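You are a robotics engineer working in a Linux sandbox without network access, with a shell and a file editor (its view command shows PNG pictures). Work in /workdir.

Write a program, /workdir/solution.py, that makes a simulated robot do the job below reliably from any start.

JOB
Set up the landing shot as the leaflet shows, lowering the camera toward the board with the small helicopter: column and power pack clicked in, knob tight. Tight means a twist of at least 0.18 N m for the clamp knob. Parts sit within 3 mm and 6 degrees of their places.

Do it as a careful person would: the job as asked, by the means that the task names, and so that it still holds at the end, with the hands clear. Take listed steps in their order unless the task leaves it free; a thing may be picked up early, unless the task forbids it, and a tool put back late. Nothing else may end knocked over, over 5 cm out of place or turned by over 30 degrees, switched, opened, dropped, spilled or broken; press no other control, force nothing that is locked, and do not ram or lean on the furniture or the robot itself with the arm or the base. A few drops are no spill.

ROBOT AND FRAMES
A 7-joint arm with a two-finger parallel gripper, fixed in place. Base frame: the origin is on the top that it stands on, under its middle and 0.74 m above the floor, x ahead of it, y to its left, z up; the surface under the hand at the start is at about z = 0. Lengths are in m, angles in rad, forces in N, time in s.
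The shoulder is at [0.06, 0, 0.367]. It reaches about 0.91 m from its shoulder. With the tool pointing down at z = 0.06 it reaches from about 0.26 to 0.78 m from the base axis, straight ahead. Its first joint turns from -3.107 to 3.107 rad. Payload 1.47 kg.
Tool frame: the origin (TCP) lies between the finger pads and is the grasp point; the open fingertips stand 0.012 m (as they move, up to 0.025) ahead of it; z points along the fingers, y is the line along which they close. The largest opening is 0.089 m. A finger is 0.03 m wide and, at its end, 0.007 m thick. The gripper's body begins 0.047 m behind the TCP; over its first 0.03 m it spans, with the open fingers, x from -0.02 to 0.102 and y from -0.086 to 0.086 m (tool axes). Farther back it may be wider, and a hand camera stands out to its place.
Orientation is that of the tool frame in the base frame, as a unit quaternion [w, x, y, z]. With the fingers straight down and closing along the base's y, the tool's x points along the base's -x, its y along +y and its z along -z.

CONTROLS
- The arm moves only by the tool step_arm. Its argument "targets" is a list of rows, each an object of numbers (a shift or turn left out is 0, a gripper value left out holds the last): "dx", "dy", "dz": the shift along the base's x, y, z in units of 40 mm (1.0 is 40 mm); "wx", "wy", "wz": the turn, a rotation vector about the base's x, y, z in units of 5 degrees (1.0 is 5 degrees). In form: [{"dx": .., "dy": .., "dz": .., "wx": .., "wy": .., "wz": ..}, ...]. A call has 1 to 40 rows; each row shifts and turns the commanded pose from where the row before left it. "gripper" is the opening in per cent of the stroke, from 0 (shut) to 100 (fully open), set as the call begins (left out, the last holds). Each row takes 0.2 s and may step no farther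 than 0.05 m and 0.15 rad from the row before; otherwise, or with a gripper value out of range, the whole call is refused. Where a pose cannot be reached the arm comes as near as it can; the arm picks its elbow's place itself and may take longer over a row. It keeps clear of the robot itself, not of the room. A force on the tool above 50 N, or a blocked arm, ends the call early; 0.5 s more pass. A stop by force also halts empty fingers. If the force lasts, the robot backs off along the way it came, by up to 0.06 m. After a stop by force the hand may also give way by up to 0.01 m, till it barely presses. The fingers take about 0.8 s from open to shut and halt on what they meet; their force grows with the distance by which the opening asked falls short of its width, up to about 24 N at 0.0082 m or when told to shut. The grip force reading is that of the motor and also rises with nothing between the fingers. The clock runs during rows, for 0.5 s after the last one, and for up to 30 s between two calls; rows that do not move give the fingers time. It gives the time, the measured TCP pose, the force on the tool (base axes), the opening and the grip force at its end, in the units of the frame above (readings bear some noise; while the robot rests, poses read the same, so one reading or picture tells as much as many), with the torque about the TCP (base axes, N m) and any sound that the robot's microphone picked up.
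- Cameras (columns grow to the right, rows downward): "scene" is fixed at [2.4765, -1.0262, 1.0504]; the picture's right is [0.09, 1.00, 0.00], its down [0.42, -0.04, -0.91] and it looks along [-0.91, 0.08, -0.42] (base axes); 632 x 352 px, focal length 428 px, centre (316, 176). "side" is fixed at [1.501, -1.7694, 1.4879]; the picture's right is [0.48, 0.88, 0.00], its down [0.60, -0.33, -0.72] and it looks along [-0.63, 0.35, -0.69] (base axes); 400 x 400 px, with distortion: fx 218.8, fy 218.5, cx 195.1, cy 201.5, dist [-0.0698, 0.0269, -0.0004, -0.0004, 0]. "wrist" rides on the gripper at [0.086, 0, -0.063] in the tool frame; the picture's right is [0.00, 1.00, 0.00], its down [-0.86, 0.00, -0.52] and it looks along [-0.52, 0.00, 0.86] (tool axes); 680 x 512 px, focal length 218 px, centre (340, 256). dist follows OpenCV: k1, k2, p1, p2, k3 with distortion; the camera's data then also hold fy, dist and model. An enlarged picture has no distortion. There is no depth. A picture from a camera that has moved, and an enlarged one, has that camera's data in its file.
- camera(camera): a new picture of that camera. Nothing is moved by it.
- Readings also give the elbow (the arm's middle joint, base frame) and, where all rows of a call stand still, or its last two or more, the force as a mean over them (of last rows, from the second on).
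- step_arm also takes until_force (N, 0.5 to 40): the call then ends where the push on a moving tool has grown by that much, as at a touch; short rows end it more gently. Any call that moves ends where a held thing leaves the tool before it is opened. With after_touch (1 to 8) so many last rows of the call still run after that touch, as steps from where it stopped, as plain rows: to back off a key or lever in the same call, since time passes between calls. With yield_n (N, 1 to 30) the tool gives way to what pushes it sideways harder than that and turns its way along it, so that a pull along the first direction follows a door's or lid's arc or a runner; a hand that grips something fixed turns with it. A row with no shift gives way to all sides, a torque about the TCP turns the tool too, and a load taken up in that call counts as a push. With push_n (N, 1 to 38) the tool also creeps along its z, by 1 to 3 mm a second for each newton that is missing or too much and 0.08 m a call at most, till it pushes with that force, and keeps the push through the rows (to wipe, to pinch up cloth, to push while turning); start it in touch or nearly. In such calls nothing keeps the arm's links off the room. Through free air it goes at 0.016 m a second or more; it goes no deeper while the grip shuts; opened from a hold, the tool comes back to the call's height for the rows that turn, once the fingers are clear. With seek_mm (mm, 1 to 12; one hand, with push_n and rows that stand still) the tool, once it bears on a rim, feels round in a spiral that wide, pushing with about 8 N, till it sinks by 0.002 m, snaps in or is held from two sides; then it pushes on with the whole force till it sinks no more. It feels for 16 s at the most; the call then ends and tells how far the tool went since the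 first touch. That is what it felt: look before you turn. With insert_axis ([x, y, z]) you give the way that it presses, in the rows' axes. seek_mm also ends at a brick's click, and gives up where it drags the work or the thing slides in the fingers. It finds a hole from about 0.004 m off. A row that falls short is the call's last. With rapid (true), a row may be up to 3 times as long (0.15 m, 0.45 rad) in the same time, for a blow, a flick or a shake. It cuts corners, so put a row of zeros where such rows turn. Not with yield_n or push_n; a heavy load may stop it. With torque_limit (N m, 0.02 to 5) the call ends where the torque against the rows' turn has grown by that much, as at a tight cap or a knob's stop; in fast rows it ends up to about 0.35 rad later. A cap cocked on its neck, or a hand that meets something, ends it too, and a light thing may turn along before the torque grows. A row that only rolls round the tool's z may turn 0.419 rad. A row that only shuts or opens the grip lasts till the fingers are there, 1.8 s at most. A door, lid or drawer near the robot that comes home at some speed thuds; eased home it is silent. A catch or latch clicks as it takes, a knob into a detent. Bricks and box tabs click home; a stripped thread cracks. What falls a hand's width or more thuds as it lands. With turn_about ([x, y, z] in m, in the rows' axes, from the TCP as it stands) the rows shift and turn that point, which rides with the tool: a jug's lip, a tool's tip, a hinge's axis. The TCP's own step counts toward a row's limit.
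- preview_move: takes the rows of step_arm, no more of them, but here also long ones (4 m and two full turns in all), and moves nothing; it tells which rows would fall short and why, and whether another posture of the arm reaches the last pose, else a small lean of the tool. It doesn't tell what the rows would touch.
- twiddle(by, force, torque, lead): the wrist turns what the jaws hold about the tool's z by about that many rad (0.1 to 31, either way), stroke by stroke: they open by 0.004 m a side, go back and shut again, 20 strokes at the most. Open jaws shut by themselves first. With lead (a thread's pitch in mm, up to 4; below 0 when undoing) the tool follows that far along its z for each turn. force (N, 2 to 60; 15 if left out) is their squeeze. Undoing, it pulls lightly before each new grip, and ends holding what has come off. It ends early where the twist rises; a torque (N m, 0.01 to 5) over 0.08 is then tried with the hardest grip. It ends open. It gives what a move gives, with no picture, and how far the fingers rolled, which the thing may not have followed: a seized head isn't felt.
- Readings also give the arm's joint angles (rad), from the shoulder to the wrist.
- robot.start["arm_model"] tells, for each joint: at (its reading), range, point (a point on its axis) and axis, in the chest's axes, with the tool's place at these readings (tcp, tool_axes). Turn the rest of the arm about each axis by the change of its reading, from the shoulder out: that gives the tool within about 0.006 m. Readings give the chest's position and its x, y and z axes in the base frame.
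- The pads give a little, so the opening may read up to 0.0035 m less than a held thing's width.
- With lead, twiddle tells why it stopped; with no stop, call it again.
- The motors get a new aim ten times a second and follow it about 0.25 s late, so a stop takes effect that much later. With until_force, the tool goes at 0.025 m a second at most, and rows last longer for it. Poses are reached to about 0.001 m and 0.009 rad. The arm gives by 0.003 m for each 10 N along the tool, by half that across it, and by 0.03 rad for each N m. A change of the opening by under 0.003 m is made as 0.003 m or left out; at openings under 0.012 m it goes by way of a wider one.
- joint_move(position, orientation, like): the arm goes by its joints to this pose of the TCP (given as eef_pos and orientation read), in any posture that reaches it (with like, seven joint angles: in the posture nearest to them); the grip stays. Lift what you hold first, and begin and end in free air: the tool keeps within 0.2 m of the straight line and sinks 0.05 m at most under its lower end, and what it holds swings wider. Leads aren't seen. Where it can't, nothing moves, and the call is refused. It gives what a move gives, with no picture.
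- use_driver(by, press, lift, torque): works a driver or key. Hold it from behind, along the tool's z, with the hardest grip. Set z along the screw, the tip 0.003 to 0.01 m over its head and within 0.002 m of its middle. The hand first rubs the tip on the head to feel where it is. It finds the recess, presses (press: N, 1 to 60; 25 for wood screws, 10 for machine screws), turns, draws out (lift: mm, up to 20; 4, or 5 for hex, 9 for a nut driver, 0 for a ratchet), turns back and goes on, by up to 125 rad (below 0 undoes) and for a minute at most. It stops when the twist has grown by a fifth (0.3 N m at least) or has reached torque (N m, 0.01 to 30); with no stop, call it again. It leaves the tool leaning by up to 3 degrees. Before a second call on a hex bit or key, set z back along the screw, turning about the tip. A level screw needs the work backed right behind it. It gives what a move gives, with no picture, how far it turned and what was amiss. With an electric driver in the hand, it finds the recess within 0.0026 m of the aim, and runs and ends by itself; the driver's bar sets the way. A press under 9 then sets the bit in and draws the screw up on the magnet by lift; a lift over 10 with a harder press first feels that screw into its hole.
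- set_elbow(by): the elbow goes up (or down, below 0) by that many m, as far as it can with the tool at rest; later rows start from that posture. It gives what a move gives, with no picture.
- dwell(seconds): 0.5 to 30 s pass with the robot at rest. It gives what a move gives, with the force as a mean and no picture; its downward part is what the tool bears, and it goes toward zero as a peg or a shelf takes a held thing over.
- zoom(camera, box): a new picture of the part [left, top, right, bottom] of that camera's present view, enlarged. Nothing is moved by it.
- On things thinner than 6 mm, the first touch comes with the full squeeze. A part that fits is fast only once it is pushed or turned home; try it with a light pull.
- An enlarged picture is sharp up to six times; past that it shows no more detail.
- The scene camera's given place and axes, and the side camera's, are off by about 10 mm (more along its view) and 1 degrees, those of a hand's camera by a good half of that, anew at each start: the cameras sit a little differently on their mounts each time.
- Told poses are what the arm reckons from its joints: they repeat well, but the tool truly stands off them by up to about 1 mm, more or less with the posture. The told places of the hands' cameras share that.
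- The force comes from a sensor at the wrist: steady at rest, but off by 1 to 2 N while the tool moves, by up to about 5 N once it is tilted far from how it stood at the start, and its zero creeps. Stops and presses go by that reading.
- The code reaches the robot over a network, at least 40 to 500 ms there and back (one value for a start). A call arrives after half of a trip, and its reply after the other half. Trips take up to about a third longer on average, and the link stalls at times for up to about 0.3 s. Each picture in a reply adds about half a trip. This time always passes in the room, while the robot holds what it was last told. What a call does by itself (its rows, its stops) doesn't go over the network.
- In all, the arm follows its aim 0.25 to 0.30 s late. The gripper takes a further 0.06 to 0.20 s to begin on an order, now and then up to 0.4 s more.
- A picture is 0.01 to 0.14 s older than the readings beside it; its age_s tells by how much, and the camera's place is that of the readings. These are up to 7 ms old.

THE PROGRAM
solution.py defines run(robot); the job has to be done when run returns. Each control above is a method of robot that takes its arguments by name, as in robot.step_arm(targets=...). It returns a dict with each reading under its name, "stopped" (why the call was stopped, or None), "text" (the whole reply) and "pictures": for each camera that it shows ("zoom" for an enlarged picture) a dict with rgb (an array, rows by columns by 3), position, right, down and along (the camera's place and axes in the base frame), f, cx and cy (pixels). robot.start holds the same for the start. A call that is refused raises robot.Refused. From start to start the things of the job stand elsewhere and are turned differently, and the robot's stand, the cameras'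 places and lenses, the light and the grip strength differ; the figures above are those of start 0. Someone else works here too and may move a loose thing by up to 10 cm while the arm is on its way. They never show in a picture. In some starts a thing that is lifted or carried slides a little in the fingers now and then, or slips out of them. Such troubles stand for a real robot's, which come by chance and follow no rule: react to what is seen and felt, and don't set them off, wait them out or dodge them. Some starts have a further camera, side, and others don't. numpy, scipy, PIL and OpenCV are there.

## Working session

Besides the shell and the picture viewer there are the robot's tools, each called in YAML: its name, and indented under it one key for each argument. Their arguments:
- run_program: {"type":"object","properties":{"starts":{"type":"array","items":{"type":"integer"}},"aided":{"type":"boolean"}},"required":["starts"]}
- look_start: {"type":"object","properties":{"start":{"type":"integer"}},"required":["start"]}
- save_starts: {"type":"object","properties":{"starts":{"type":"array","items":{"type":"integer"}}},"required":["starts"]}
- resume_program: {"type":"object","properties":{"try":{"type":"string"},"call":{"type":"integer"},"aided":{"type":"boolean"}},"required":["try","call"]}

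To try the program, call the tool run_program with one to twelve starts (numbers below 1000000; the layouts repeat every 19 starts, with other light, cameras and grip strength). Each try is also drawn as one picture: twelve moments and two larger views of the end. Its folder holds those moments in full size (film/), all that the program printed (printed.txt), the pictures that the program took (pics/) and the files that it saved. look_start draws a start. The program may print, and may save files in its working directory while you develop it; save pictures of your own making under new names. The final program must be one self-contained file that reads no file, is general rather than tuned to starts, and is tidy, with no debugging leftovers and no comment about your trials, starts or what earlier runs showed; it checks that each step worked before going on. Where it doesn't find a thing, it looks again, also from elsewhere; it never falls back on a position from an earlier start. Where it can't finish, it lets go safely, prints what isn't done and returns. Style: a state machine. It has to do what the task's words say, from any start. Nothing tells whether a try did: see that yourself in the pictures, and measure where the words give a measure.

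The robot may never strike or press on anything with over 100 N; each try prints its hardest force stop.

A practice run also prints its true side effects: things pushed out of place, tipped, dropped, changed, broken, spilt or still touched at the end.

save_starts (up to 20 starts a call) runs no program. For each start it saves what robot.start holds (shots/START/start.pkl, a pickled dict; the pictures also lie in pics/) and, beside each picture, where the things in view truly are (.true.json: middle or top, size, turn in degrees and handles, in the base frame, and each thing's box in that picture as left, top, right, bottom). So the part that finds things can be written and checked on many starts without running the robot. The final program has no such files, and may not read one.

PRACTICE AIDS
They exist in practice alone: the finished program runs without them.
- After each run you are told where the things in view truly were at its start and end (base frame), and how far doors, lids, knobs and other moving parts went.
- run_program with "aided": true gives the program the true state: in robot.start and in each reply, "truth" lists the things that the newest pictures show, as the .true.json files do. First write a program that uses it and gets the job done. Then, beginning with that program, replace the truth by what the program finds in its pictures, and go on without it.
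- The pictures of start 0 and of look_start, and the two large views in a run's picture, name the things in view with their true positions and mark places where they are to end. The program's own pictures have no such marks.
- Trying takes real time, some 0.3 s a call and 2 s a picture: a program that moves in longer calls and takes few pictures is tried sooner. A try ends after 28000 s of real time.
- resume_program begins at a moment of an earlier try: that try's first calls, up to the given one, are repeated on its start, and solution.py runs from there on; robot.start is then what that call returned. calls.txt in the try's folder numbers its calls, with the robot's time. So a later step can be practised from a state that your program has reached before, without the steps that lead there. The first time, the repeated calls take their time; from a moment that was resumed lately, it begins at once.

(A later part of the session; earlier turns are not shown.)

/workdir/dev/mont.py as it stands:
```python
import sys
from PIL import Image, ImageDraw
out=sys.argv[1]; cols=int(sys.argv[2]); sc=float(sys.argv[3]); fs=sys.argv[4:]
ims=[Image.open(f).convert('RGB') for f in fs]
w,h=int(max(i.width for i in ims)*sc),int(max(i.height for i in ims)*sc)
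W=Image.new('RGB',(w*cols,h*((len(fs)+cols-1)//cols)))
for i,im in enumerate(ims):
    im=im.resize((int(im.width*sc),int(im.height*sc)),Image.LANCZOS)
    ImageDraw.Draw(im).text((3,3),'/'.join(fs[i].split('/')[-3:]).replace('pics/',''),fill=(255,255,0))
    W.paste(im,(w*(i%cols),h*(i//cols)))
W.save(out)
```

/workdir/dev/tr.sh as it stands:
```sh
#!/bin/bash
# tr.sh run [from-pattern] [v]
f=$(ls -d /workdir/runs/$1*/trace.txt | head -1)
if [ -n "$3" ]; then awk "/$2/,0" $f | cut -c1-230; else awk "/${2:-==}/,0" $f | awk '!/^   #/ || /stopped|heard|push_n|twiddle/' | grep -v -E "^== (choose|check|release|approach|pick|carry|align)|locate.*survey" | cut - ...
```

run_program:
  starts: [1,2,3]
  aided: true

```text
start 1: the program ran to its end; ended at 617 s after 334 calls; force stops 0; side effects: none; picture: runs/023_start1/film.png
truly, at the start (base frame, m): black boulder middle [0.238, 0.651, 0.015], turned -82.0 degrees; white boulder middle [0.068, 0.678, 0.015], turned -50.0 degrees; small helicopter middle [0.314, 0.625, 0.035], turned 100.0 degrees; camera bracket middle [0.365, 0.145, 0.009], turned -6.0 degrees; ring lamp middle [0.271, 0.205, 0.017], turned -102.0 degrees; descent camera middle [0.089, 0.302, 0.038], turned -51.0 degrees; column middle [0.098, 0.536, 0.015], turned 54.0 degrees; power pack middle [0.477, 0.21, 0.01], turned -63.0 degrees; camera rig leaflet middle [0.542, 0.511, 0.133], turned -97.0 degrees
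truly, at the end (base frame, m): black boulder middle [0.25, 0.518, 0.033], turned -89.0 degrees; white boulder middle [0.306, 0.342, 0.033], turned -90.0 degrees; small helicopter middle [0.265, 0.431, 0.053], turned 90.0 degrees; camera bracket middle [0.311, 0.431, 0.167], turned -90.0 degrees; ring lamp middle [0.265, 0.432, 0.171], turned -79.0 degrees; descent camera middle [0.265, 0.432, 0.194], turned -90.0 degrees; column middle [0.37, 0.43, 0.104], turned -90.0 degrees; clamp knob middle [0.37, 0.43, 0.185], turned 94.0 degrees; power pack middle [0.265, 0.432, 0.235], turned 90.0 degrees; camera rig leaflet middle [0.542, 0.511, 0.133], turned -97.0 degrees
The landing shot is set up.
end t 615.2 calls 332 cpu 55 troubles 0

start 2: the program ran to its end; ended at 198 s after 113 calls; force stops 0; side effects: none; picture: runs/023_start2/film.png
truly, at the start (base frame, m): black boulder middle [0.321, -0.074, 0.015], turned -19.0 degrees; white boulder middle [0.195, -0.058, 0.015], turned 33.0 degrees; small helicopter middle [0.398, -0.023, 0.035], turned 130.0 degrees; camera bracket middle [0.822, -0.262, 0.009], turned -43.0 degrees; ring lamp middle [0.536, -0.452, 0.017], turned 4.0 degrees; descent camera middle [0.365, -0.284, 0.038], turned -63.0 degrees; column middle [0.264, -0.235, 0.015], turned 73.0 degrees; clamp knob middle [0.665, -0.303, 0.009], turned -109.0 degrees; power pack middle [0.617, -0.156, 0.01], turned -45.0 degrees; camera rig leaflet middle [0.665, -0.012, 0.133], turned -46.0 degrees
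truly, at the end (base frame, m): black boulder middle [0.376, -0.164, 0.035], turned -45.0 degrees; white boulder middle [0.195, -0.058, 0.015], turned 33.0 degrees; small helicopter middle [0.398, -0.023, 0.035], turned 130.0 degrees; camera bracket middle [0.822, -0.262, 0.009], turned -43.0 degrees; ring lamp middle [0.536, -0.452, 0.017], turned 4.0 degrees; descent camera middle [0.365, -0.284, 0.038], turned -63.0 degrees; column middle [0.264, -0.235, 0.015], turned 73.0 degrees; clamp knob middle [0.665, -0.303, 0.009], turned -109.0 degrees; power pack middle [0.617, -0.156, 0.01], turned -45.0 degrees; camera rig leaflet middle [0.665, -0.012, 0.133], turned -46.0 degrees
pick: the fingers missed the black boulder
choose: no way to grasp the black boulder
Not done: black boulder, white boulder, helicopter, column, bracket, knob, lamp, camera, power pack
end t 198.2 calls 113 cpu 53 troubles 2

start 3: the program ran to its end; ended at 192 s after 123 calls; force stops 0; side effects: none; picture: runs/023_start3/film.png
truly, at the start (base frame, m): black boulder middle [0.26, 0.067, 0.015], turned -11.0 degrees; white boulder middle [0.226, -0.011, 0.015], turned 47.0 degrees; small helicopter middle [0.249, 0.185, 0.035], turned 97.0 degrees; camera bracket middle [0.676, -0.005, 0.009], turned -169.0 degrees; ring lamp middle [0.696, 0.159, 0.017], turned 142.0 degrees; descent camera middle [0.595, 0.036, 0.038], turned 84.0 degrees; column middle [0.111, 0.277, 0.015], turned -157.0 degrees; clamp knob middle [0.374, -0.013, 0.009], turned -158.0 degrees; power pack middle [0.341, 0.048, 0.01], turned 12.0 degrees
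truly, at the end (base frame, m): black boulder middle [0.333, 0.151, 0.035], turned -9.0 degrees; white boulder middle [0.226, -0.011, 0.015], turned 47.0 degrees; small helicopter middle [0.249, 0.185, 0.035], turned 97.0 degrees; camera bracket middle [0.676, -0.005, 0.009], turned -169.0 degrees; ring lamp middle [0.696, 0.159, 0.017], turned 142.0 degrees; descent camera middle [0.595, 0.036, 0.038], turned 84.0 degrees; column middle [0.111, 0.277, 0.015], turned -157.0 degrees; clamp knob middle [0.374, -0.013, 0.009], turned -158.0 degrees; power pack middle [0.341, 0.048, 0.01], turned 12.0 degrees; camera rig leaflet middle [0.507, 0.443, 0.133], turned 1.0 degrees
pick: the fingers missed the black boulder
pick: the fingers missed the black boulder
choose: no way to grasp the black boulder
choose: no way to grasp the black boulder
choose: no way to grasp the black boulder
choose: no way to grasp the black boulder
choose: no way to grasp the black boulder
choose: no way to grasp the black boulder
Not done: black boulder, white boulder, helicopter, column, bracket, knob, lamp, camera, power pack
end t 192.2 calls 123 cpu 60 troubles 8
```

```bash
cd /workdir && dev/tr.sh 023_start1 | grep -v "seat v" | head -120
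```

```text
== find_board_ t 0 call 0 cpu 4
== calibrate_ t 0 call 1 cpu 5
== find_leaflet_ t 29.1 call 16 cpu 8
== survey_ t 33.5 call 18 cpu 9
  locate v021_approach_black-boulder black boulder 0.83 err [-0.3 -1.   0.8] -0.0
  locate v022_pick_black-boulder black boulder 0.82 err [-0.4  0.6  0.9] 0.6
  held v023_carry_black-boulder sup 0.71 0.77 2 change [-0.5 -0.7  1.3] [ 0.1  0.5 -1.9] err [-0.5  0.3  1.7] -1.3
  held v024_align_black-boulder sup 0.8 0.81 2 change [-0.3 -0.   0. ] [-0.   0.  -0.1] err [-0.8 -0.2  1.8] -0.8
  held v025_align_black-boulder sup 0.77 0.78 2 change [0.  0.1 0. ] [ 0.1  0.  -0.3] err [-1.   0.1  2.2] -1.0
== seat_black-boulder t 65.5 call 49 cpu 18
   #50 step_arm 10 [  0.   0. -20.] {'until_force': 3} -> [251.1 519.3  53.2] F [0.3 0.3 0.1] T [ 40.  20. -10.] w 44.8 stopped in row 9: touch
  left 1.2
  placed black boulder 0.75 off [0.2 0.6 1.1] [-0.2 -0.2  1.4] err [-0.9  0.1  1.9] 0.5 tilt 0
  locate v029_approach_white-boulder white boulder 0.76 err [-0.5 -0.9  0.3] 1.2
  locate v030_pick_white-boulder white boulder 0.75 err [-1.  -0.4  0.3] 0.9
  held v031_carry_white-boulder sup 0.74 0.77 2 change [-0.5 -0.1  0.1] [-0.   0.1  0.1] err [-1.3 -0.2 -0.3] -0.0
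  held v032_align_white-boulder sup 0.77 0.81 2 change [-0.   0.2  0. ] [-0.1 -0.   0. ] err [-1.1  1.4  0.2] 0.3
  held v033_align_white-boulder sup 0.79 0.81 2 change [-0.   0.2 -0. ] [0.1 0.  0. ] err [-0.7  2.   0.3] 0.3
== seat_white-boulder t 99.2 call 74 cpu 21
   #75 step_arm 10 [  0.    0.  -19.9] {'until_force': 3} -> [306.2 345.7  50.5] F [ 0.3  0.2 -0.1] T [-20.  20. -10.] w 42.0 stopped in row 10: touch
  left -0.4
  placed white boulder 0.82 off [ 0.9 -1.1  0.7] [-0.4 -0.1  0.4] err [-0.6  0.5  1. ] 0.5 tilt 0
  locate v037_approach_helicopter helicopter 0.71 err [-0.1 -0.2 -0.4] 0.4
  locate v038_pick_helicopter helicopter 0.71 err [ 0.4 -0.6 -0.4] -179.6
  held v039_carry_helicopter sup 0.67 0.67 2 change [ 0.3 -0.1  0.7] [-0.2 -0.1 -0. ] err [ 0.7  0.3 -0. ] -179.6
  held v040_align_helicopter sup 0.69 0.69 2 change [ 0.   0.1 -0. ] [ 0.  -0.   0.1] err [-0.4  0.   0.5] -179.8
  held v041_align_helicopter sup 0.67 0.67 2 change [ 0.  0. -0.] [ 0. -0.  0.] err [-0.2 -0.4  1. ] -179.9
== seat_helicopter t 136.5 call 103 cpu 23
   #104 step_arm 11 [  0.   0. -20.] {'until_force': 3} -> [264.9 430.5  97.8] F [0.5 0.3 0.3] T [-70.  20.   0.] w 29.7 stopped in row 11: touch
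  left 0.4
  placed helicopter 0.68 off [-0.2  0.4  0.3] [-0.1  0.   0.2] err [-0.3 -0.2  0.1] -179.7 tilt 0
  locate v045_approach_column column 0.71 err [1.2 0.5 0.5] 
  locate v046_pick_column column 0.73 err [0.6 0.8 0.8] 
  held v047_carry_column sup 0.65 0.65 2 change [-0.3 -0.5  0.3] [0.  0.  0.1] err [-0.1 -0.   0.9] 
  held v048_align_column sup 0.68 0.69 2 change [ 0.1  0.2 -0.1] [ 0.  -0.   0.1] err [ 0.4 -0.8  0.6] 90.3
  held v049_align_column sup 0.69 0.69 2 change [ 0. -0.  0.] [ 0. -0.  0.] err [-0.3 -1.1 -0.5] 90.3
== seat_column t 172.9 call 128 cpu 27
   #129 step_arm 27 [  0.   0. -53.] {'until_force': 5} -> [369.4 411.3  99.9] F [ 0.1  1.  -0.2] T [-590.  -50. -100.] w 22.1 stopped in row 26: touch
  left 0.7
== press_column t 181.9 call 131 cpu 27
   #137 step_arm 8 [  0.    0.  -15.9] {'until_force': 4} -> [369.9 429.6 215.8] F [ 0.3 -0.1  0.6] T [ 0. 40.  0.] w 0.0 stopped in row 8: touch
  left 0.9
   #138 step_arm 8 [0 0 0] {'push_n': 8} -> [370.9 430.7 215.6] F [-0.1 -0.3  7.3] T [-60.  40.  10.] w 0.0 
   #139 step_arm 8 [0 0 0] {'push_n': 11} -> [371.2 430.8 215.5] F [-0.6 -1.4 10.5] T [-90.  60.   0.] w 0.0 
   #140 step_arm 8 [0 0 0] {'push_n': 14} -> [371.6 431.1 215.4] F [-1.5 -2.8 13.6] T [-100.   70.   20.] w 0.0 
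   #141 step_arm 8 [0 0 0] {'push_n': 17} -> [371.6 431.2 215.3] F [-1.6 -4.5 16.8] T [-140.   50.   20.] w 0.0 
   #142 step_arm 8 [0 0 0] {'push_n': 20} -> [371.7 431.3 215.2] F [-2.4 -5.5 19.6] T [-180.  120.   30.] w 0.0 
   #143 step_arm 8 [0 0 0] {'push_n': 23} -> [371.4 431.  214.4] F [-4.1 -6.1 22.3] T [-230.  160.  -20.] w 0.0 heard: snap
  placed column 0.73 off [ 0.  -0.   1.5] [-0.  -0.2  0.1] err [-0.4  0.6  1.5] 0.2 tilt 0
  locate v053_approach_bracket bracket 0.76 err [ 0.3 -0.8  0.4] -0.1
  locate v054_pick_bracket bracket 0.75 err [0.3 0.  0.6] -0.1
  held v055_carry_bracket sup 0.7 0.71 2 change [-0.2 -0.6 -0.3] [-0.3 -0.   0.1] err [-0.2 -0.6  0.8] -0.1
  held v056_align_bracket sup 0.77 0.77 2 change [ 0.5 -0.   0.7] [-0.1 -0.3 -0. ] err [-0.9  0.1  1.1] 0.3
  held v057_align_bracket sup 0.77 0.78 2 change [-0.1 -0.   0. ] [-0. -0.  0.] err [-0.4 -0.   1.1] 0.3
== seat_bracket t 240.8 call 169 cpu 31
   #170 step_arm 23 [  0.   0. -45.] {'until_force': 5} -> [369.3 430.8 189.2] F [0.  0.3 0. ] T [-80. -20. -10.] w 28.3 stopped in row 23: touch
  left -0.3
  placed bracket 0.75 off [0.6 0.1 1. ] [-0.3 -3.4 -0. ] err [-0.3  0.7  1.9] 0.2 tilt 3
  locate v061_approach_knob knob 0.85 err [0.  0.  0.1] 71.3
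  locate v062_pick_knob knob 0.84 err [ 0.3 -0.2  0.1] 71.3
  held v063_carry_knob sup 0.84 0.86 2 change [-0.2 -0.3  0. ] [ 0.4 -0.4 -0. ] err [-0.8 -0.4  0.4] 71.5
   REFUSED it found no way there; nothing moved {'position': [0.3522035427007616, 0.5376524858891083, 0.40713331214593823], 'orientation': [-0.2857371180653157, 0.7393624849004129, -0.6094362421395341
  held v064_align_knob sup 0.77 0.81 13 change [ 0.   0.  -0.2] [0.1 0.  0. ] err [-0.4  1.8  0. ] 71.2
  held v065_align_knob sup 0.79 0.8 2 change [-0.   0.1 -0. ] [ 1.1 -0.   0. ] err [ 0.2  1.4 -0.2] 71.2
== seat_knob t 288.4 call 196 cpu 40
   #197 step_arm 10 [  0.   0. -20.] {'until_force': 5} -> [369.8 431.6 216.2] F [0.  0.8 0.3] T [-40. -20.   0.] w 31.1 stopped in row 10: touch
  left -1.3
== tighten_knob t 291.0 call 197 cpu 40
   #198 twiddle 0 [0 0 0] {'by': 20, 'force': 15, 'torque': 0.26, 'lead': 1.25} -> [370.4 430.3 212.8] F [ 0.1  0.5 -0.3] T [-50.  10. -10.] w 47.3 fingers rolled: 15.882 | strokes: 6
   #199 twiddle 0 [0 0 0] {'by': 20, 'force': 15, 'torque': 0.26, 'lead': 1.25} -> [370.1 430.1 209.5] F [ 0.3  0.3 -0.4] T [-20.  40. -10.] w 47.3 fingers rolled: 15.882 | strokes: 6
   #200 twiddle 0 [0 0 0] {'by': 20, 'force': 15, 'torque': 0.26, 'lead': 1.25} -> [369.6 430.5 207.1] F [ 0.3  0.3 -0.4] T [-30.  10. -10.] w 47.3 fingers rolled: 5.358 | strokes: 4 | stopped: the tw
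  placed bracket 0.81 off [ 0.7 -0.1 -0.1] [-0.3  0.1 -0.6] err [ 0.2 -0.   1.5] -0.4 tilt 0
  placed knob 0.81 off [-0.6 -0.1 -0.2] [-0.4 -1.2  0.5] err [-0.6  0.6  1.2] 176.2 tilt 0
  locate v071_approach_lamp lamp 0.73 err [-0.2  0.3  0.5] 58.1
  locate v072_pick_lamp lamp 0.74 err [-0.5  0.5  0.7] 55.1
  held v073_carry_lamp sup 0.59 0.59 2 change [ 0.5 -0.3  0.4] [ 0.3 -0.3 -0. ] err [0.5 0.6 1.2] 47.9
  held v074_align_lamp sup 0.62 0.62 2 change [-0.1 -0.1 -0.1] [ 0. -0.  0.] err [-0.   0.2  0.9] 48.5
  held v075_align_lamp sup 0.62 0.62 2 change [-0.1 -0.1 -0. ] [ 0.  0. -0.] err [ 0.1 -0.3  0.6] 48.6
== seat_lamp t 487.9 call 227 cpu 46
   #228 step_arm 18 [  0.   0. -35.] {'until_force': 5} -> [263.3 427.8 206.3] F [-0.1 -1.  -0.7] T [ 80. -20. -20.] w 50.7 stopped in row 18: touch
  left -0.0
  placed lamp 0.8 off [-0.   0.1 -1.1] [0.1 0.5 0. ] err [0.2 0.3 0.5] -11.4 tilt 0
  locate v079_approach_camera camera 0.65 err [-1.2 -0.1 -0.4] -180.0
  locate v080_pick_camera camera 0.67 err [-1.  -0.  -0.1] 0.0
  held v081_carry_camera sup 0.67 0.67 2 change [0.5 0.5 0.7] [ 0.2 -0.2  0.1] err [-0.2 -0.4  0.9] 0.1
  held v082_align_camera sup 0.7 0.7 2 change [-0.2 -0.  -0.1] [-0.   0.1 -0. ] err [-0.2  0.3  0.9] -0.3
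  held v083_align_camera sup 0.69 0.69 2 change [0.2 0.  0. ] [ 0.  -0.1 -0. ] err [-0.3  0.2  1.1] -0.3
== seat_camera t 524.8 call 253 cpu 48
   #254 step_arm 23 [  0.    0.  -44.8] {'until_force': 5} -> [264.9 431.7 220.2] F [ 0.4 -0.1  0.1] T [-70.  40. -20.] w 44.0 stopped in row 23: touch
  left 0.3
  placed camera 0.63 off [1.3 0.2 0.3] [ 0.1 -0.6  0.1] err [-0.  -0.6  0.3] -0.3 tilt 0
  locate v087_approach_power-pack power pack 1.2 err [0.4 0.1 0.8] 
  locate v088_pick_power-pack power pack 1.26 err [0.8 0.4 1. ] 
  held v089_carry_power-pack sup 0.85 0.91 2 change [-0.1  0.6 -0.3] [-0.6  1.3  0.3] err [0.5 0.  0.9] 
   REFUSED it found no way there; nothing moved {'position': [0.4631705167962274, 0.20422294169014363, 0.37284901388585534], 'orientation': [0.012347422932591709, -0.23470036691229634, 0.9719860786077
  held v090_align_power-pack sup 0.94 0.95 2 change [-0.3 -0.2  0.2] [-0.1  0.1  0. ] err [-1.3  0.4  0.3] 179.6
  held v091_align_power-pack sup 0.96 0.98 2 change [ 0. -0.  0.] [-0. -0.  0.] err [-1.8  0.6 -0.4] 179.6
== seat_power-pack t 570.6 call 285 cpu 51
   #286 step_arm 10 [  0.   0. -18.] {'until_force': 5} -> [248.2 431.7 257.1] F [-1.1 -3.2  3.5] T [ 60. 280. 490.] w 30.0 stopped in row 9: touch
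  left 1.7
== press_power-pack t 576.4 call 288 cpu 51
   #294 step_arm 7 [  0.    0.  -13.5] {'until_force': 4} -> [263.7 432.3 279.7] F [-0.1  0.3  0.8] T [-40.  10. -10.] w 0.0 stopped in row 6: touch
  left 2.5
   #295 step_arm 8 [0 0 0] {'push_n': 8} -> [263.5 432.1 278.6] F [-1.3 -1.8  7. ] T [-130.   50.  -10.] w 0.0 
   #296 step_arm 8 [0 0 0] {'push_n': 11} -> [264.5 433.3 276.8] F [-0.9 -1.8  9.7] T [-110.  100.  -10.] w 0.0 
   #297 step_arm 8 [0 0 0] {'push_n': 14} -> [263.6 432.7 272.3] F [-0.4 -1.6 11.7] T [-120.   50.  -20.] w 0.0 heard: snap
  placed power pack 0.92 off [-0.5  0.  -0.6] [ 0.   0.4 -0. ] err [ 0.2 -0.7  0.7] 179.7 tilt 0
== inspect_ t 601.5 call 302 cpu 51
  placed black boulder 0.81 off [0.  0.8 0.7] [-0.7  0.2 -0.1] err [-1.   0.5  1.4] -1.0 tilt 0
  placed white boulder 0.87 off [ 0.9 -1.   0.6] [-0.5 -0.1  0.4] err [-0.6  0.6  0.9] 0.5 tilt 0
  placed helicopter 0.68 off [-0.   0.5  0.7] [0.1 0.1 0.1] err [-0.1 -0.2  0.5] -179.8 tilt 0
  placed column 0.84 off [-0.1  0.2  1.2] [ 0.2  0.  -0. ] err [-0.2  0.5  1.2] 0.1 tilt 0
  placed bracket 0.66 off [-0.2  0.3  0.4] [-0.6  0.  -0.5] err [-0.2  0.1  1.6] -0.4 tilt 0
  placed knob 0.75 off [ 0.  -0.1 -0.8] [0.6 0.5 0.1] err [-0.3  0.6  0.8] 175.6 tilt 0
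  placed lamp 0.82 off [ 0.3  0.2 -0.4] [0.3 0.8 0.1] err [ 0.2 -0.6  1.2] -11.4 tilt 0
  placed camera 0.66 off [ 0.6  0.3 -1.1] [ 0.2  0.1 -0.2] err [ 0.7 -0.4 -0.4] -0.6 tilt 0
  placed power pack 0.89 off [-0.3 -0.1  0.7] [0.3 0.5 0.1] err [ 0.6 -0.6  1.3] 179.6 tilt 0
```

```bash
cd /workdir && dev/tr.sh 023_start2 | head -70; echo; dev/tr.sh 023_start3 | head -60
```

```text
== find_board_ t 0 call 0 cpu 4
== calibrate_ t 0 call 1 cpu 5
== find_leaflet_ t 26.5 call 12 cpu 9
== survey_ t 30.6 call 14 cpu 9
  locate v023_approach_black-boulder black boulder 0.79 err [ 0.1 -0.8  0.8] 0.8
  locate v024_pick_black-boulder black boulder 0.8 err [-0.  -0.8  0.8] 0.1
  held v025_carry_black-boulder sup 0.59 0.66 2 change [-5.5 -0.7 -4.1] [-4.5  5.6 -2.1] err [-4.5 -0.1 -3.5] -2.1
  held v026_align_black-boulder sup 0.74 0.75 2 change [ 0.1 -0.1 -0. ] [-0.1  0.3 -1.1] err [-2.6  0.6 -3.1] 
  seat v026_align_black-boulder sup 0.79 change [ 0.2 -0.7 -0.2] -0.1
  held v027_align_black-boulder sup 0.69 0.72 2 change [-0.2  0.1  0.1] [-0.1  0.2 -0.4] err [-2.9  1.7 -3.6] 
  seat v027_align_black-boulder sup 0.65 change [ 0.1 -0.2 -0.5] -0.0
== seat_black-boulder t 73.5 call 47 cpu 20
   #48 step_arm 11 [  0.    0.  -20.1] {'until_force': 3} -> [ 373.6 -165.8   56.8] F [-0.1 -0.1  0.1] T [-30. -40. -10.] w 34.3 stopped in row 11: touch
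  left -2.1
  seat v028_check_black-boulder sup 0.79 change [-0.3 -0.6 -0.4] 0.0
  seat v029_check_black-boulder sup 0.71 change [-0.  -0.7 -0.3] 0.1
  placed black boulder 0.8 off [ 3.4 -3.1  1. ] [-0.9  0.3  5.1] err [ 0.2 -0.7  1.8] -1.2 tilt 0
  locate v031_approach_black-boulder black boulder 0.75 err [ 0.3 -1.5  1.7] -0.5
  locate v032_pick_black-boulder black boulder 0.75 err [ 0.1 -1.6  1.7] -0.5
  TROUBLE the fingers missed the black boulder
== recover_black-boulder t 115.3 call 68 cpu 23
== survey_black-boulder t 119.8 call 70 cpu 23
  locate v034_approach_black-boulder black boulder 0.52 err [-1.1 -6.  -0.3] 
  locate v036_approach_black-boulder black boulder 0.59 err [-0.2 -2.7 -0.3] 
  locate v038_approach_black-boulder black boulder 0.51 err [-0.7 -6.1 -0.2] 
  locate v040_approach_black-boulder black boulder 0.57 err [ 0.1 -0.7 -0.3] 
  locate v042_approach_black-boulder black boulder 0.55 err [-1.5  0.4 -0.3] 
  locate v044_approach_black-boulder black boulder 0.5 err [ 1.4 -3.  -0.3] 
  locate v046_approach_black-boulder black boulder 0.46 err [ 0.8 -4.1 -0.3] 
  locate v048_approach_black-boulder black boulder 0.55 err [-0.1 -2.1 -0.3] 
  locate v050_approach_black-boulder black boulder 0.44 err [-0.7 -3.5 -0.4] 
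== survey_black-boulder t 186.2 call 108 cpu 48
  TROUBLE no way to grasp the black boulder
== recover_black-boulder t 190.3 call 112 cpu 53
== survey_black-boulder t 198.2 call 113 cpu 53
== give_up_black-boulder t 198.2 call 113 cpu 53

== find_board_ t 0 call 0 cpu 4
== calibrate_ t 0 call 1 cpu 5
== find_leaflet_ t 26.0 call 15 cpu 8
== survey_ t 29.9 call 17 cpu 9
  locate v029_approach_black-boulder black boulder 0.69 err [-0.5 -1.   0.8] 0.7
  locate v030_pick_black-boulder black boulder 0.65 err [-0.  -0.7  0.8] -0.9
  held v031_carry_black-boulder sup 0.44 0.54 13 change [-4.6 -1.2  0.2] [-0.1  9.9 -0.7] err [-2.  -1.1  0.5] -1.6
  held v032_align_black-boulder sup 0.61 0.74 2 change [1.3 1.3 0.2] [ 4.8 -0.6 -0.2] err [-0.5 -1.8  1.5] 
  seat v032_align_black-boulder sup 0.8 change [-0.   0.4 -0.2] -0.1
  held v033_align_black-boulder sup 0.75 0.75 2 change [-0.   0.  -0.1] [0.2 0.  0.3] err [ 0.3 -1.2  1.1] 
  seat v033_align_black-boulder sup 0.68 change [ 0.3  0.8 -0.1] -0.0
== seat_black-boulder t 81.1 call 58 cpu 32
   #59 step_arm 10 [  0.    0.  -19.9] {'until_force': 3} -> [329.9 151.7  57.7] F [0.2 0.3 0.4] T [-50. -30.  20.] w 33.5 stopped in row 9: touch
  left 1.8
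  seat v034_check_black-boulder sup 0.77 change [ 0.5  0.2 -0.3] -0.0
  seat v035_check_black-boulder sup 0.74 change [ 0.7  0.3 -0.6] -0.0
  placed black boulder 0.78 off [3.  1.3 0.5] [-0.5  0.1  2.1] err [ 0.1 -1.   1.3] 0.2 tilt 0
  locate v037_approach_black-boulder black boulder 0.76 err [ 0.5 -1.2  1.3] -0.2
  locate v038_pick_black-boulder black boulder 0.76 err [ 0.5 -1.2  1.3] -0.2
  TROUBLE the fingers missed the black boulder
== recover_black-boulder t 114.0 call 77 cpu 35
== survey_black-boulder t 118.0 call 79 cpu 35
  locate v040_approach_black-boulder black boulder 0.76 err [-0.3 -0.7  1.3] -0.0
  locate v041_pick_black-boulder black boulder 0.78 err [-0.3 -0.8  1.4] -0.3
  TROUBLE the fingers missed the black boulder
== recover_black-boulder t 135.4 call 90 cpu 38
== survey_black-boulder t 139.4 call 92 cpu 38
  locate v043_approach_black-boulder black boulder 0.52 err [ 6.5 -5.  -0.6] 
  locate v045_approach_black-boulder black boulder 0.55 err [ 4.  -7.2 -0.6] 
  locate v047_approach_black-boulder black boulder 0.44 err [ 3.9  9.8 -0.6] 
== survey_black-boulder t 156.4 call 104 cpu 45
  TROUBLE no way to grasp the black boulder
== recover_black-boulder t 174.4 call 117 cpu 53
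== survey_black-boulder t 179.2 call 118 cpu 53
  TROUBLE no way to grasp the black boulder
== recover_black-boulder t 179.2 call 118 cpu 55
== survey_black-boulder t 181.8 call 119 cpu 55
  TROUBLE no way to grasp the black boulder
== recover_black-boulder t 181.8 call 119 cpu 56
== survey_black-boulder t 184.4 call 120 cpu 56
  TROUBLE no way to grasp the black boulder
== recover_black-boulder t 184.4 call 120 cpu 57
== survey_black-boulder t 187.0 call 121 cpu 57
  TROUBLE no way to grasp the black boulder
== recover_black-boulder t 187.0 call 121 cpu 59
== survey_black-boulder t 189.6 call 122 cpu 59
  TROUBLE no way to grasp the black boulder
== recover_black-boulder t 189.6 call 122 cpu 60
== survey_black-boulder t 192.2 call 123 cpu 60
== give_up_black-boulder t 192.2 call 123 cpu 60
```

```bash
cd /workdir && dev/tr.sh 023_start2 "== pick_black" v | head -70; cd runs/023_start2; python /workdir/dev/mont.py /workdir/pics/m.png 3 0.7 v024*.jpg v025*.jpg v026*.jpg v028*.jpg v032*.jpg v034*.jpg
```

```text
== pick_black-boulder t 55.0 call 34 cpu 19
   #35 step_arm 1 [ -3.1   1.7 -19. ]  -> [329.2 -77.8  90.2] F [-0.4 -0.1  0.1] T [ 20. -50. -10.] w 58.1 
  locate v024_pick_black-boulder black boulder 0.8 err [-0.  -0.8  0.8] 0.1
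   #38 step_arm 1 [-0.  -0.   0.1]  -> [329.4 -77.8  90.4] F [-0.3  0.   0.3] T [  0. -50.   0.] w 58.1 
   #39 step_arm 11 [-13.4   4.6 -53.1] {'until_force': 5} -> [316.6 -73.3  37.3] F [-0.4 -0.2  0.2] T [ 30. -50. -10.] w 58.1 
   #40 step_arm 1 [0 0 0] {'gripper': 0.0} -> [316.7 -73.1  37.5] F [-0.4 -0.1  0.4] T [ 30. -60. -10.] w 34.3 
   #41 step_arm 8 [ 0.   0.  87.2]  -> [316.2 -72.9 124.4] F [-0.2  0.1 -0.6] T [  0. -20.   0.] w 34.3 
== carry_black-boulder t 66.6 call 41 cpu 19
  held v025_carry_black-boulder sup 0.59 0.66 2 change [-5.5 -0.7 -4.1] [-4.5  5.6 -2.1] err [-4.5 -0.1 -3.5] -2.1
   #43 swing [ 374.1 -165.9  128.6] [-0.55, 0.14, 0.01, 2.52, 0.23, 0.66, -0.0] off 0.05
== align_black-boulder t 68.7 call 43 cpu 19
  held v026_align_black-boulder sup 0.74 0.75 2 change [ 0.1 -0.1 -0. ] [-0.1  0.3 -1.1] err [-2.6  0.6 -3.1] 
  seat v026_align_black-boulder sup 0.79 change [ 0.2 -0.7 -0.2] -0.1
   #45 step_arm 7 [ -0.1  -0.7 -54.2]  -> [ 374.  -165.9   74.1] F [-0.5  0.  -0.3] T [-10. -70. -20.] w 34.3 
  held v027_align_black-boulder sup 0.69 0.72 2 change [-0.2  0.1  0.1] [-0.1  0.2 -0.4] err [-2.9  1.7 -3.6] 
  seat v027_align_black-boulder sup 0.65 change [ 0.1 -0.2 -0.5] -0.0
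   #47 step_arm 1 [-0.1  0.2 -0.3]  -> [ 373.9 -165.9   74.1] F [-0.4  0.1 -0.3] T [-30. -50. -10.] w 34.3 
== seat_black-boulder t 73.5 call 47 cpu 20
   #48 step_arm 11 [  0.    0.  -20.1] {'until_force': 3} -> [ 373.6 -165.8   56.8] F [-0.1 -0.1  0.1] T [-30. -40. -10.] w 34.3 stopped in row 11: touch
  left -2.1
== release_black-boulder t 76.6 call 48 cpu 20
   #49 step_arm 1 [0 0 0] {'gripper': 65.09} -> [ 373.5 -165.7   56.7] F [-0.3  0.1  0.1] T [-30. -50. -10.] w 58.1 
   #50 step_arm 7 [  3.8 -11.2  53.7]  -> [ 377.2 -176.6  111.4] F [-0.3  0.3 -0.1] T [-30. -30.   0.] w 58.1 
== check_black-boulder t 80.3 call 50 cpu 20
   #51 swing [ 377.4 -177.3  191.7] [-0.55, -0.01, -0.03, 2.45, 0.18, 0.87, 0.01] off 0.0
   #52 swing [ 345.6 -239.8  147. ] [-0.89, 0.35, -0.0, 2.18, 0.4, 1.14, -1.16] off 0.01
  seat v028_check_black-boulder sup 0.79 change [-0.3 -0.6 -0.4] 0.0
   #54 swing [ 346.1 -240.1  227.7] [-0.89, 0.18, -0.02, 2.14, 0.37, 1.33, -1.09] off 0.01
   #55 swing [ 407.9 -245.3  142.7] [-0.78, 0.47, -0.04, 2.0, 0.45, 1.18, 2.05] off 0.04
  seat v029_check_black-boulder sup 0.71 change [-0.  -0.7 -0.3] 0.1
  placed black boulder 0.8 off [ 3.4 -3.1  1. ] [-0.9  0.3  5.1] err [ 0.2 -0.7  1.8] -1.2 tilt 0
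== choose_black-boulder t 90.7 call 56 cpu 20
== approach_black-boulder t 90.7 call 56 cpu 22
   #57 step_arm 1 [0 0 0] {'gripper': 75.565} -> [ 407.8 -245.4  142.6] F [-0.5  0.1  0.2] T [-50. -50. -40.] w 66.6 
   #58 swing [ 407.9 -246.   223.4] [-0.77, 0.32, -0.06, 1.96, 0.42, 1.35, 2.12] off 0.01
   #59 swing [ 378.2 -175.   111. ] [-0.62, 0.17, 0.04, 2.57, 0.49, 0.51, -2.24] off 0.04
  locate v031_approach_black-boulder black boulder 0.75 err [ 0.3 -1.5  1.7] -0.5
== pick_black-boulder t 102.3 call 61 cpu 23
   #62 step_arm 1 [ 0.2 -0.8 -0. ]  -> [ 377.6 -175.9  111.1] F [-0.2  0.2  0.2] T [-40. -30. -10.] w 66.6 
  locate v032_pick_black-boulder black boulder 0.75 err [ 0.1 -1.6  1.7] -0.5
   #65 step_arm 1 [-0.1 -0.2  0. ]  -> [ 377.6 -175.8  111. ] F [-0.3  0.2  0.2] T [-40. -40. -10.] w 66.6 
   #66 step_arm 11 [  4.6  12.5 -53.3] {'until_force': 5} -> [ 382.4 -164.    58.4] F [-0.4  0.   0.2] T [-10. -30. -10.] w 66.6 
   #67 step_arm 1 [0 0 0] {'gripper': 0.0} -> [ 383.7 -164.8   62. ] F [-1.5  1.2  8.1] T [-50. 140. -20.] w 32.6 
   #68 step_arm 1 [0 0 0] {'gripper': 59.8} -> [ 383.3 -164.7   64.3] F [-0.4  0.3  0.9] T [-30. -60. -10.] w 53.0 
  TROUBLE the fingers missed the black boulder
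== recover_black-boulder t 115.3 call 68 cpu 23
   #69 step_arm 3 [0 0 0]  -> [ 383.2 -164.7   64.3] F [-0.4  0.2  0.3] T [-30. -40. -20.] w 53.0 
   #70 step_arm 7 [ -4.1 -12.4  53.4] {'until_force': 15} -> [ 378.5 -177.   112.1] F [-0.3  0.1  0.2] T [-20. -30. -20.] w 53.0 
== survey_black-boulder t 119.8 call 70 cpu 23
== choose_black-boulder t 119.8 call 70 cpu 23
== approach_black-boulder t 119.8 call 70 cpu 25
   #71 step_arm 1 [0 0 0] {'gripper': 63.759} -> [ 378.5 -176.9  111.8] F [-0.3  0.1  0.2] T [-30. -50. -20.] w 57.1 
   #72 swing [ 378.6 -176.5  191.2] [-0.57, -0.07, -0.04, 2.55, 0.35, 0.75, -2.11] off 0.02
   #73 swing [ 380.3 -168.2  110.9] [-1.22, 0.18, 0.68, 2.64, -0.35, 0.38, -0.05] off 0.04
  locate v034_approach_black-boulder black boulder 0.52 err [-1.1 -6.  -0.3] 
== choose_black-boulder t 128.5 call 75 cpu 26
== approach_black-boulder t 128.5 call 75 cpu 28
   #76 step_arm 1 [0 0 0] {'gripper': 75.565} -> [ 380.1 -168.3  110.8] F [-0.4  0.3  0.4] T [-50. -70.   0.] w 67.3 
   #77 swing [ 381.1 -173.2  111.3] [-0.48, 0.26, -0.01, 2.41, -0.0, 0.73, -0.03] off 0.01
  locate v036_approach_black-boulder black boulder 0.59 err [-0.2 -2.7 -0.3] 
== choose_black-boulder t 135.7 call 79 cpu 28
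== approach_black-boulder t 135.7 call 79 cpu 31
   #80 step_arm 1 [0 0 0] {'gripper': 63.759} -> [ 381.  -173.1  111.1] F [-0.4  0.4  0.5] T [ -60. -100.    0.] w 57.1 
   #81 swing [ 376.5 -164.9  110.2] [-0.5, 0.13, 0.02, 2.66, -0.05, 0.36, -0.3] off 0.02
  locate v038_approach_black-boulder black boulder 0.51 err [-0.7 -6.1 -0.2] 
== choose_black-boulder t 142.2 call 83 cpu 31
== approach_black-boulder t 142.2 call 83 cpu 34
   #84 step_arm 1 [0 0 0] {'gripper': 75.565} -> [ 376.6 -165.1  110.2] F [-0.3  0.2  0.5] T [-30. -50.   0.] w 67.3 
   #85 swing [ 381.6 -172.8  111.1] [-0.47, 0.25, -0.02, 2.41, -0.01, 0.72, -0.05] off 0.02
  locate v040_approach_black-boulder black boulder 0.57 err [ 0.1 -0.7 -0.3] 
```

View /workdir/pics/m.png

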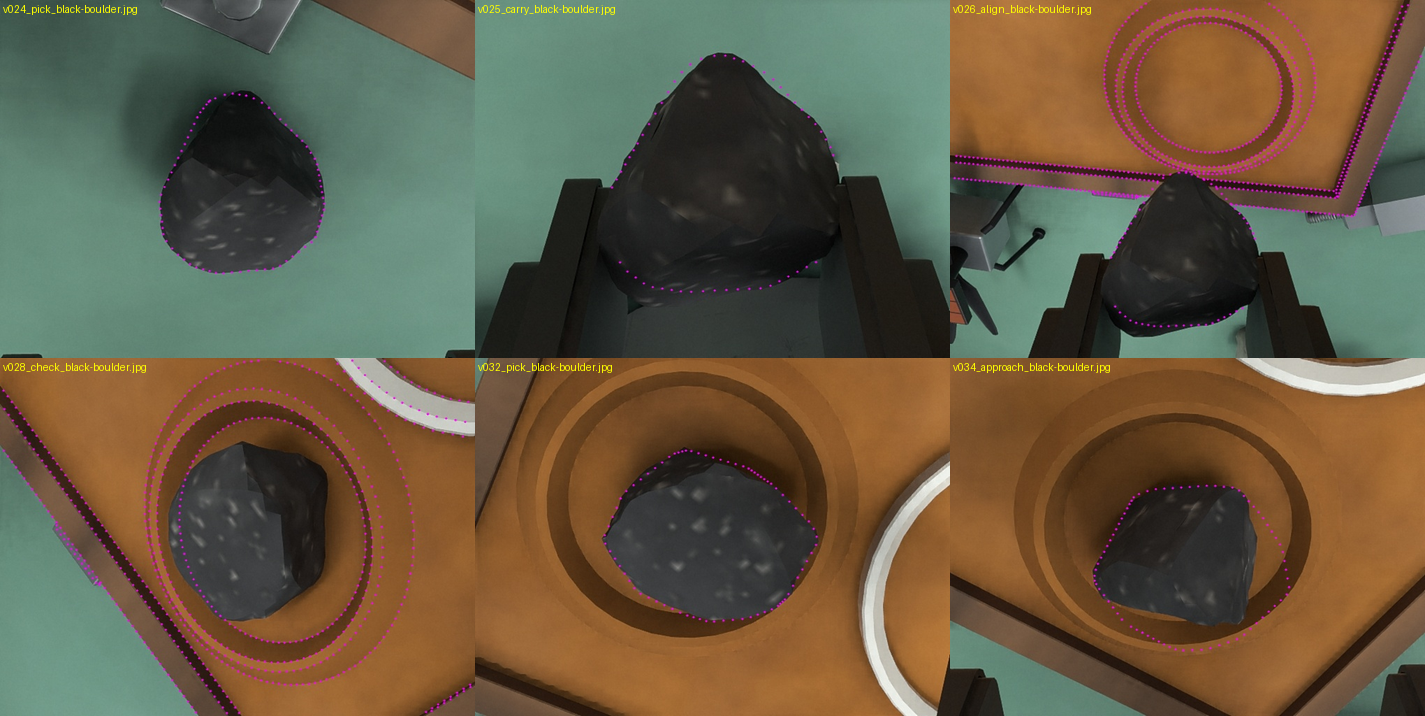

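```bash
cd /workdir && cat dev/carve.py; ls runs/012_start9 | head -80 | tr '\n' ' '; cat dev/e3.py | head -80
```

```text
exec(open('/workdir/dev/lib.py').read())
from scipy import ndimage
d='/workdir/runs/012_start9/'
out={}
for n,c,yaw in (('black',(0.59,0.28),-108),('white',(0.47,0.399),-62)):
    T=flat(*c,np.radians(yaw),-0.0003)
    vs=[ldv(f) for f in sorted(glob.glob(d+n+'_*.pkl'))]
    g=np.stack(np.meshgrid(np.arange(-24,24,.5),np.arange(-21,21,.5),np.arange(0,33,.5),indexing='ij'),-1).reshape(-1,3)
    masks=[]
    for v in vs:
        C=Colours(v); r=cv2.GaussianBlur(C.red,(0,0),1.2)
        m=(r<np.where(C.light>-.6,.12,0.035))&(C.light>(-1.35 if n=='black' else -1.3))&(C.blue<.12)
        if n=='black': m|=(C.red>0.7)&(C.light>-1.5)|(C.light>-.05)
        m=cv2.morphologyEx(m.astype(np.uint8),cv2.MORPH_OPEN,np.ones((9,9),np.uint8))>0
        masks.append(m)
    Ts=[T]*len(vs)
    for it in range(3):
        votes=np.zeros(len(g),int)
        for v,m,Tv in zip(vs,masks,Ts):
            uv=np.round(v.project(apply(Tv,g/1000))).astype(int); ok=v.contains(uv,0)
            votes[ok]+=cv2.erode(m.astype(np.uint8),np.ones((3,3)))[uv[ok,1],uv[ok,0]]
        vol=(votes<=0).reshape(96,84,66); lab,k=ndimage.label(vol); P=g[(lab==lab[48,42,25]).ravel()]
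        H=P[ConvexHull(P).vertices]; print(n,len(H),H.min(0),H.max(0))
        S=Shape(lump(H+np.random.normal(size=H.shape)*1e-3),crease=3)
        Ts=[fit(S,T,[v],np.array([.0005]*3+[1e-4]*3),0.0015,blur=.0003)[0] for v in vs]
        off=np.array([t[:3,3]-T[:3,3] for t in Ts]); print(' off',1000*off.mean(0),1000*off.std(0))
        Ts=[shift(*-off.mean(0))@t for t in Ts]
    sel=[int(np.argmax(H@dd)) for dd in np.r_[np.eye(3),-np.eye(3)]]
    while len(sel)<42:
        eq=ConvexHull(H[sel]).equations; dist=(H@eq[:,:3].T+eq[:,3]).max(1); sel.append(int(dist.argmax()))
    V=H[sel].copy()
    # refine the vertices on the support function of the full hull
    D=unit(np.random.default_rng(0).normal(size=(4000,3))); h=(D@H.T).max(1)
    for it in range(30):
        k=(D@V.T).argmax(1); e=h-(D@V.T).max(1)
        for j in range(len(V)):
            A=D[k==j]
            V[j]+=0.5*np.linalg.solve(A.T@A+1.0*np.eye(3),A.T@e[k==j])
        V[:,2]=np.where(V[:,2]<.6,0,V[:,2])
    print('resid',e.std(),np.abs(e).max())
    out[n]=V
    S=Shape(lump(V),crease=3)
    ims=[]
    for v,m,Tv in zip(vs,masks,Ts):
        im=(255*(v.rgb/255.)**.6).astype(np.uint8)
        ims.append(draw(v,[(S,Tv)],im=im,col=(255,0,0)))
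    out[n+'ims']=ims
grid(out['blackims'][:12]+out['whiteims'][:12],6,.4)
pickle.dump({k:out[k] for k in ('black','white')},open('/workdir/dev/boulders0.pkl','wb'))
black_0.pkl black_1.pkl black_10.pkl black_11.pkl black_12.pkl black_13.pkl black_14.pkl black_15.pkl black_2.pkl black_3.pkl black_4.pkl black_5.pkl black_6.pkl black_7.pkl black_8.pkl black_9.pkl board_0.pkl board_1.pkl board_2.pkl board_3.pkl board_4.pkl cal.pkl cal2.pkl calls.txt film film.png leaf_0.pkl leaf_1.pkl pics printed.txt solution.py white_0.pkl white_1.pkl white_10.pkl white_11.pkl white_12.pkl white_13.pkl white_14.pkl white_15.pkl white_16.pkl white_17.pkl white_2.pkl white_3.pkl white_4.pkl white_5.pkl white_6.pkl white_7.pkl white_8.pkl white_9.pkl wide_0.pkl wide_1.pkl wide_2.pkl z_black-boulder.pkl z_camera-bracket.pkl z_clamp-knob.pkl z_column.pkl z_descent-camera.pkl z_power-pack.pkl z_ring-lamp.pkl z_small-helicopter.pkl z_white-boulder.pkl def face2(pilot,point,dist,slant,az):
    boxes=pilot.scene.boxes(); arm=pilot.arm
    d=-np.array([np.sin(slant)*np.cos(az),np.sin(slant)*np.sin(az),np.cos(slant)])
    poses=[]
    for dd in (dist,dist*1.3,dist*1.7):
      for pv in (-0.7,-0.3,0.05):
        for pu in (-0.5,0,0.5):
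          a=arm.mount[:3,:3]@unit(np.array([pu,pv,1]))
          R0=Rot.align_vectors([d],[a])[0].as_matrix()
          for r in np.arange(12)*np.pi/6:
            R=turn(*(d*r))@R0
            poses.append(frame(R,point-d*dd-R@arm.mount[:3,3]))
    poses=np.array(poses); cost=np.repeat([0,.5,1.],len(poses)//3)
    free=clearance(carried(poses,pilot.load()),boxes+STAND_BOXES)>0.025
    sight=point-d*np.linspace(0.045,dist,12)[:,None]
    if not free.any() or clearance(np.c_[sight,np.full(12,.012)],boxes[1:])<0: return False
    q,st=pilot.planner.postures(poses[free,None],boxes,arm.q)
    b=np.argmin(st+cost[free])
    if st[b]>2: return False
    try: pilot.travel(poses[free][b],q[b])
    except Trouble as e: print(e); return False
    return True
class Fake:
    def __init__(s,t):
        s.boxes=[box(*(1000*np.array(t['size'][:2])),-500*t['size'][2],500*t['size'][2])]
def run(robot):
    scene=Scene(); pilot=Pilot(robot,scene); arm=pilot.arm
    TR=things(robot.start['truth'])
    view=View(robot.start['pictures']['wrist'],arm.pose,arm.mount,arm.width)
    spot,scene.board=find_board(view); tried=[]
    while scene.board is None:
        pilot.face(spot,0.45,0.3,tried); tried.append(arm.pose)
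        spot,scene.board=find_board(arm.look())
    scene.unknown=180
    views,seen=[],[]
    for k in range(5):
        t=time.time()
        pilot.face(scene.board[:3,3],0.3,0.45,[v.tool for v in views])
        v=arm.look(apply(scene.board,BOARD.v),0.03)
        T,s=fit(BOARD,scene.board,[v],np.array([.02]*3+[.03]*3),0.02)
        T,s=fit(BOARD,T,[v],np.array([.02]*3+[.03]*3),0.003)
        views.append(v); seen.append(T)
        keep(v,f'board_{k}')
        print(k,LAST['t'],round(s,2),v.tool[2,:3],v.pose[2,3].round(2),end='')
        if k>=2:
            m,b,rms=calibrate(views,seen,scene.board)
            print('  cal',(1000*(m[:3,3]-CAMERA_IN_TOOL[:3,3])).round(1),(1000*rotation_between(CAMERA_IN_TOOL,m)).round(1),b[:3,3],round(yaw_of(b),4),round(1000*rms,2),end='')
        print()
    arm.mount,scene.board=m,b
    pickle.dump((m,b),open('cal.pkl','wb'))
    pilot.face(apply(scene.board,(0,0.2,0.12)),0.36,0.8)
    v=arm.look(); keep(v,'leaf_0'); TR.update(things(LAST['truth']))
    L,s=fit(LEAFLET,b@LEAFLET_USUALLY,[v],on_table(.05,.1),0.08)
    L,s=fit(LEAFLET,L,[v],on_table(.05,.1),0.02); print('leaf',s,L[:3,3],yaw_of(L))
    keep(arm.look(apply(L@frame(turn(-0.47,0,0),(0,-0.0965,0)),[(0,0,0),(.21,0,0),(0,0,.1),(.21,0,.1)])),'leaf_1')
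    got=set()
    for k,p in enumerate([(0.25,-0.1,0),(0,-0.25,0),(-0.25,-0.1,0)]):
        pilot.face(apply(scene.board,p),0.42,0.2)
        v=arm.look(); keep(v,f'wide_{k}'); tr=things(LAST['truth']); TR.update(tr)
        for n,t in tr.items():
            c=np.array(t['centre']); uv=v.project(c)
            if 'leaflet' in n or n in got or not (30<uv[0]<650 and 30<uv[1]<290): continue
            got.add(n)
            keep(arm.look(c[None],max(t['size'])/2+0.03),f'z_{n.replace(" ","-")}')
    print(len(got))
    if not BOULDERS: return
    scene.unknown=0
    for n,t in TR.items():
        if 'leaflet' not in n: scene.parts[Fake(t)]=frame(turn(0,0,np.radians(t['yaw']))@(turn(0,np.radians(t['tilt']),0) if n=='column' else turn(np.radians(t['tilt']),0,0)),t['centre'])
    for n in ('black boulder','white boulder'):
        c=np.array(TR[n]['centre']); k=0
        for az in np.arange(12)*np.pi/6:
            for sl in ([0.02] if az==0 else [])+([0.45] if round(az/(np.pi/6))%3==0 else [])+([0.9] if round(az/(np.pi/6))%2==1 else [])+[1.35]:
                if face2(pilot,c,0.17,sl,az) or (sl>1.3 and face2(pilot,c,0.17,1.15,az)):
                    keep(arm.look(c[None],0.032),f'{n[:5]}_{k}'); k+=1
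        print(n,k,LAST['t'])
BOULDERS=False
```

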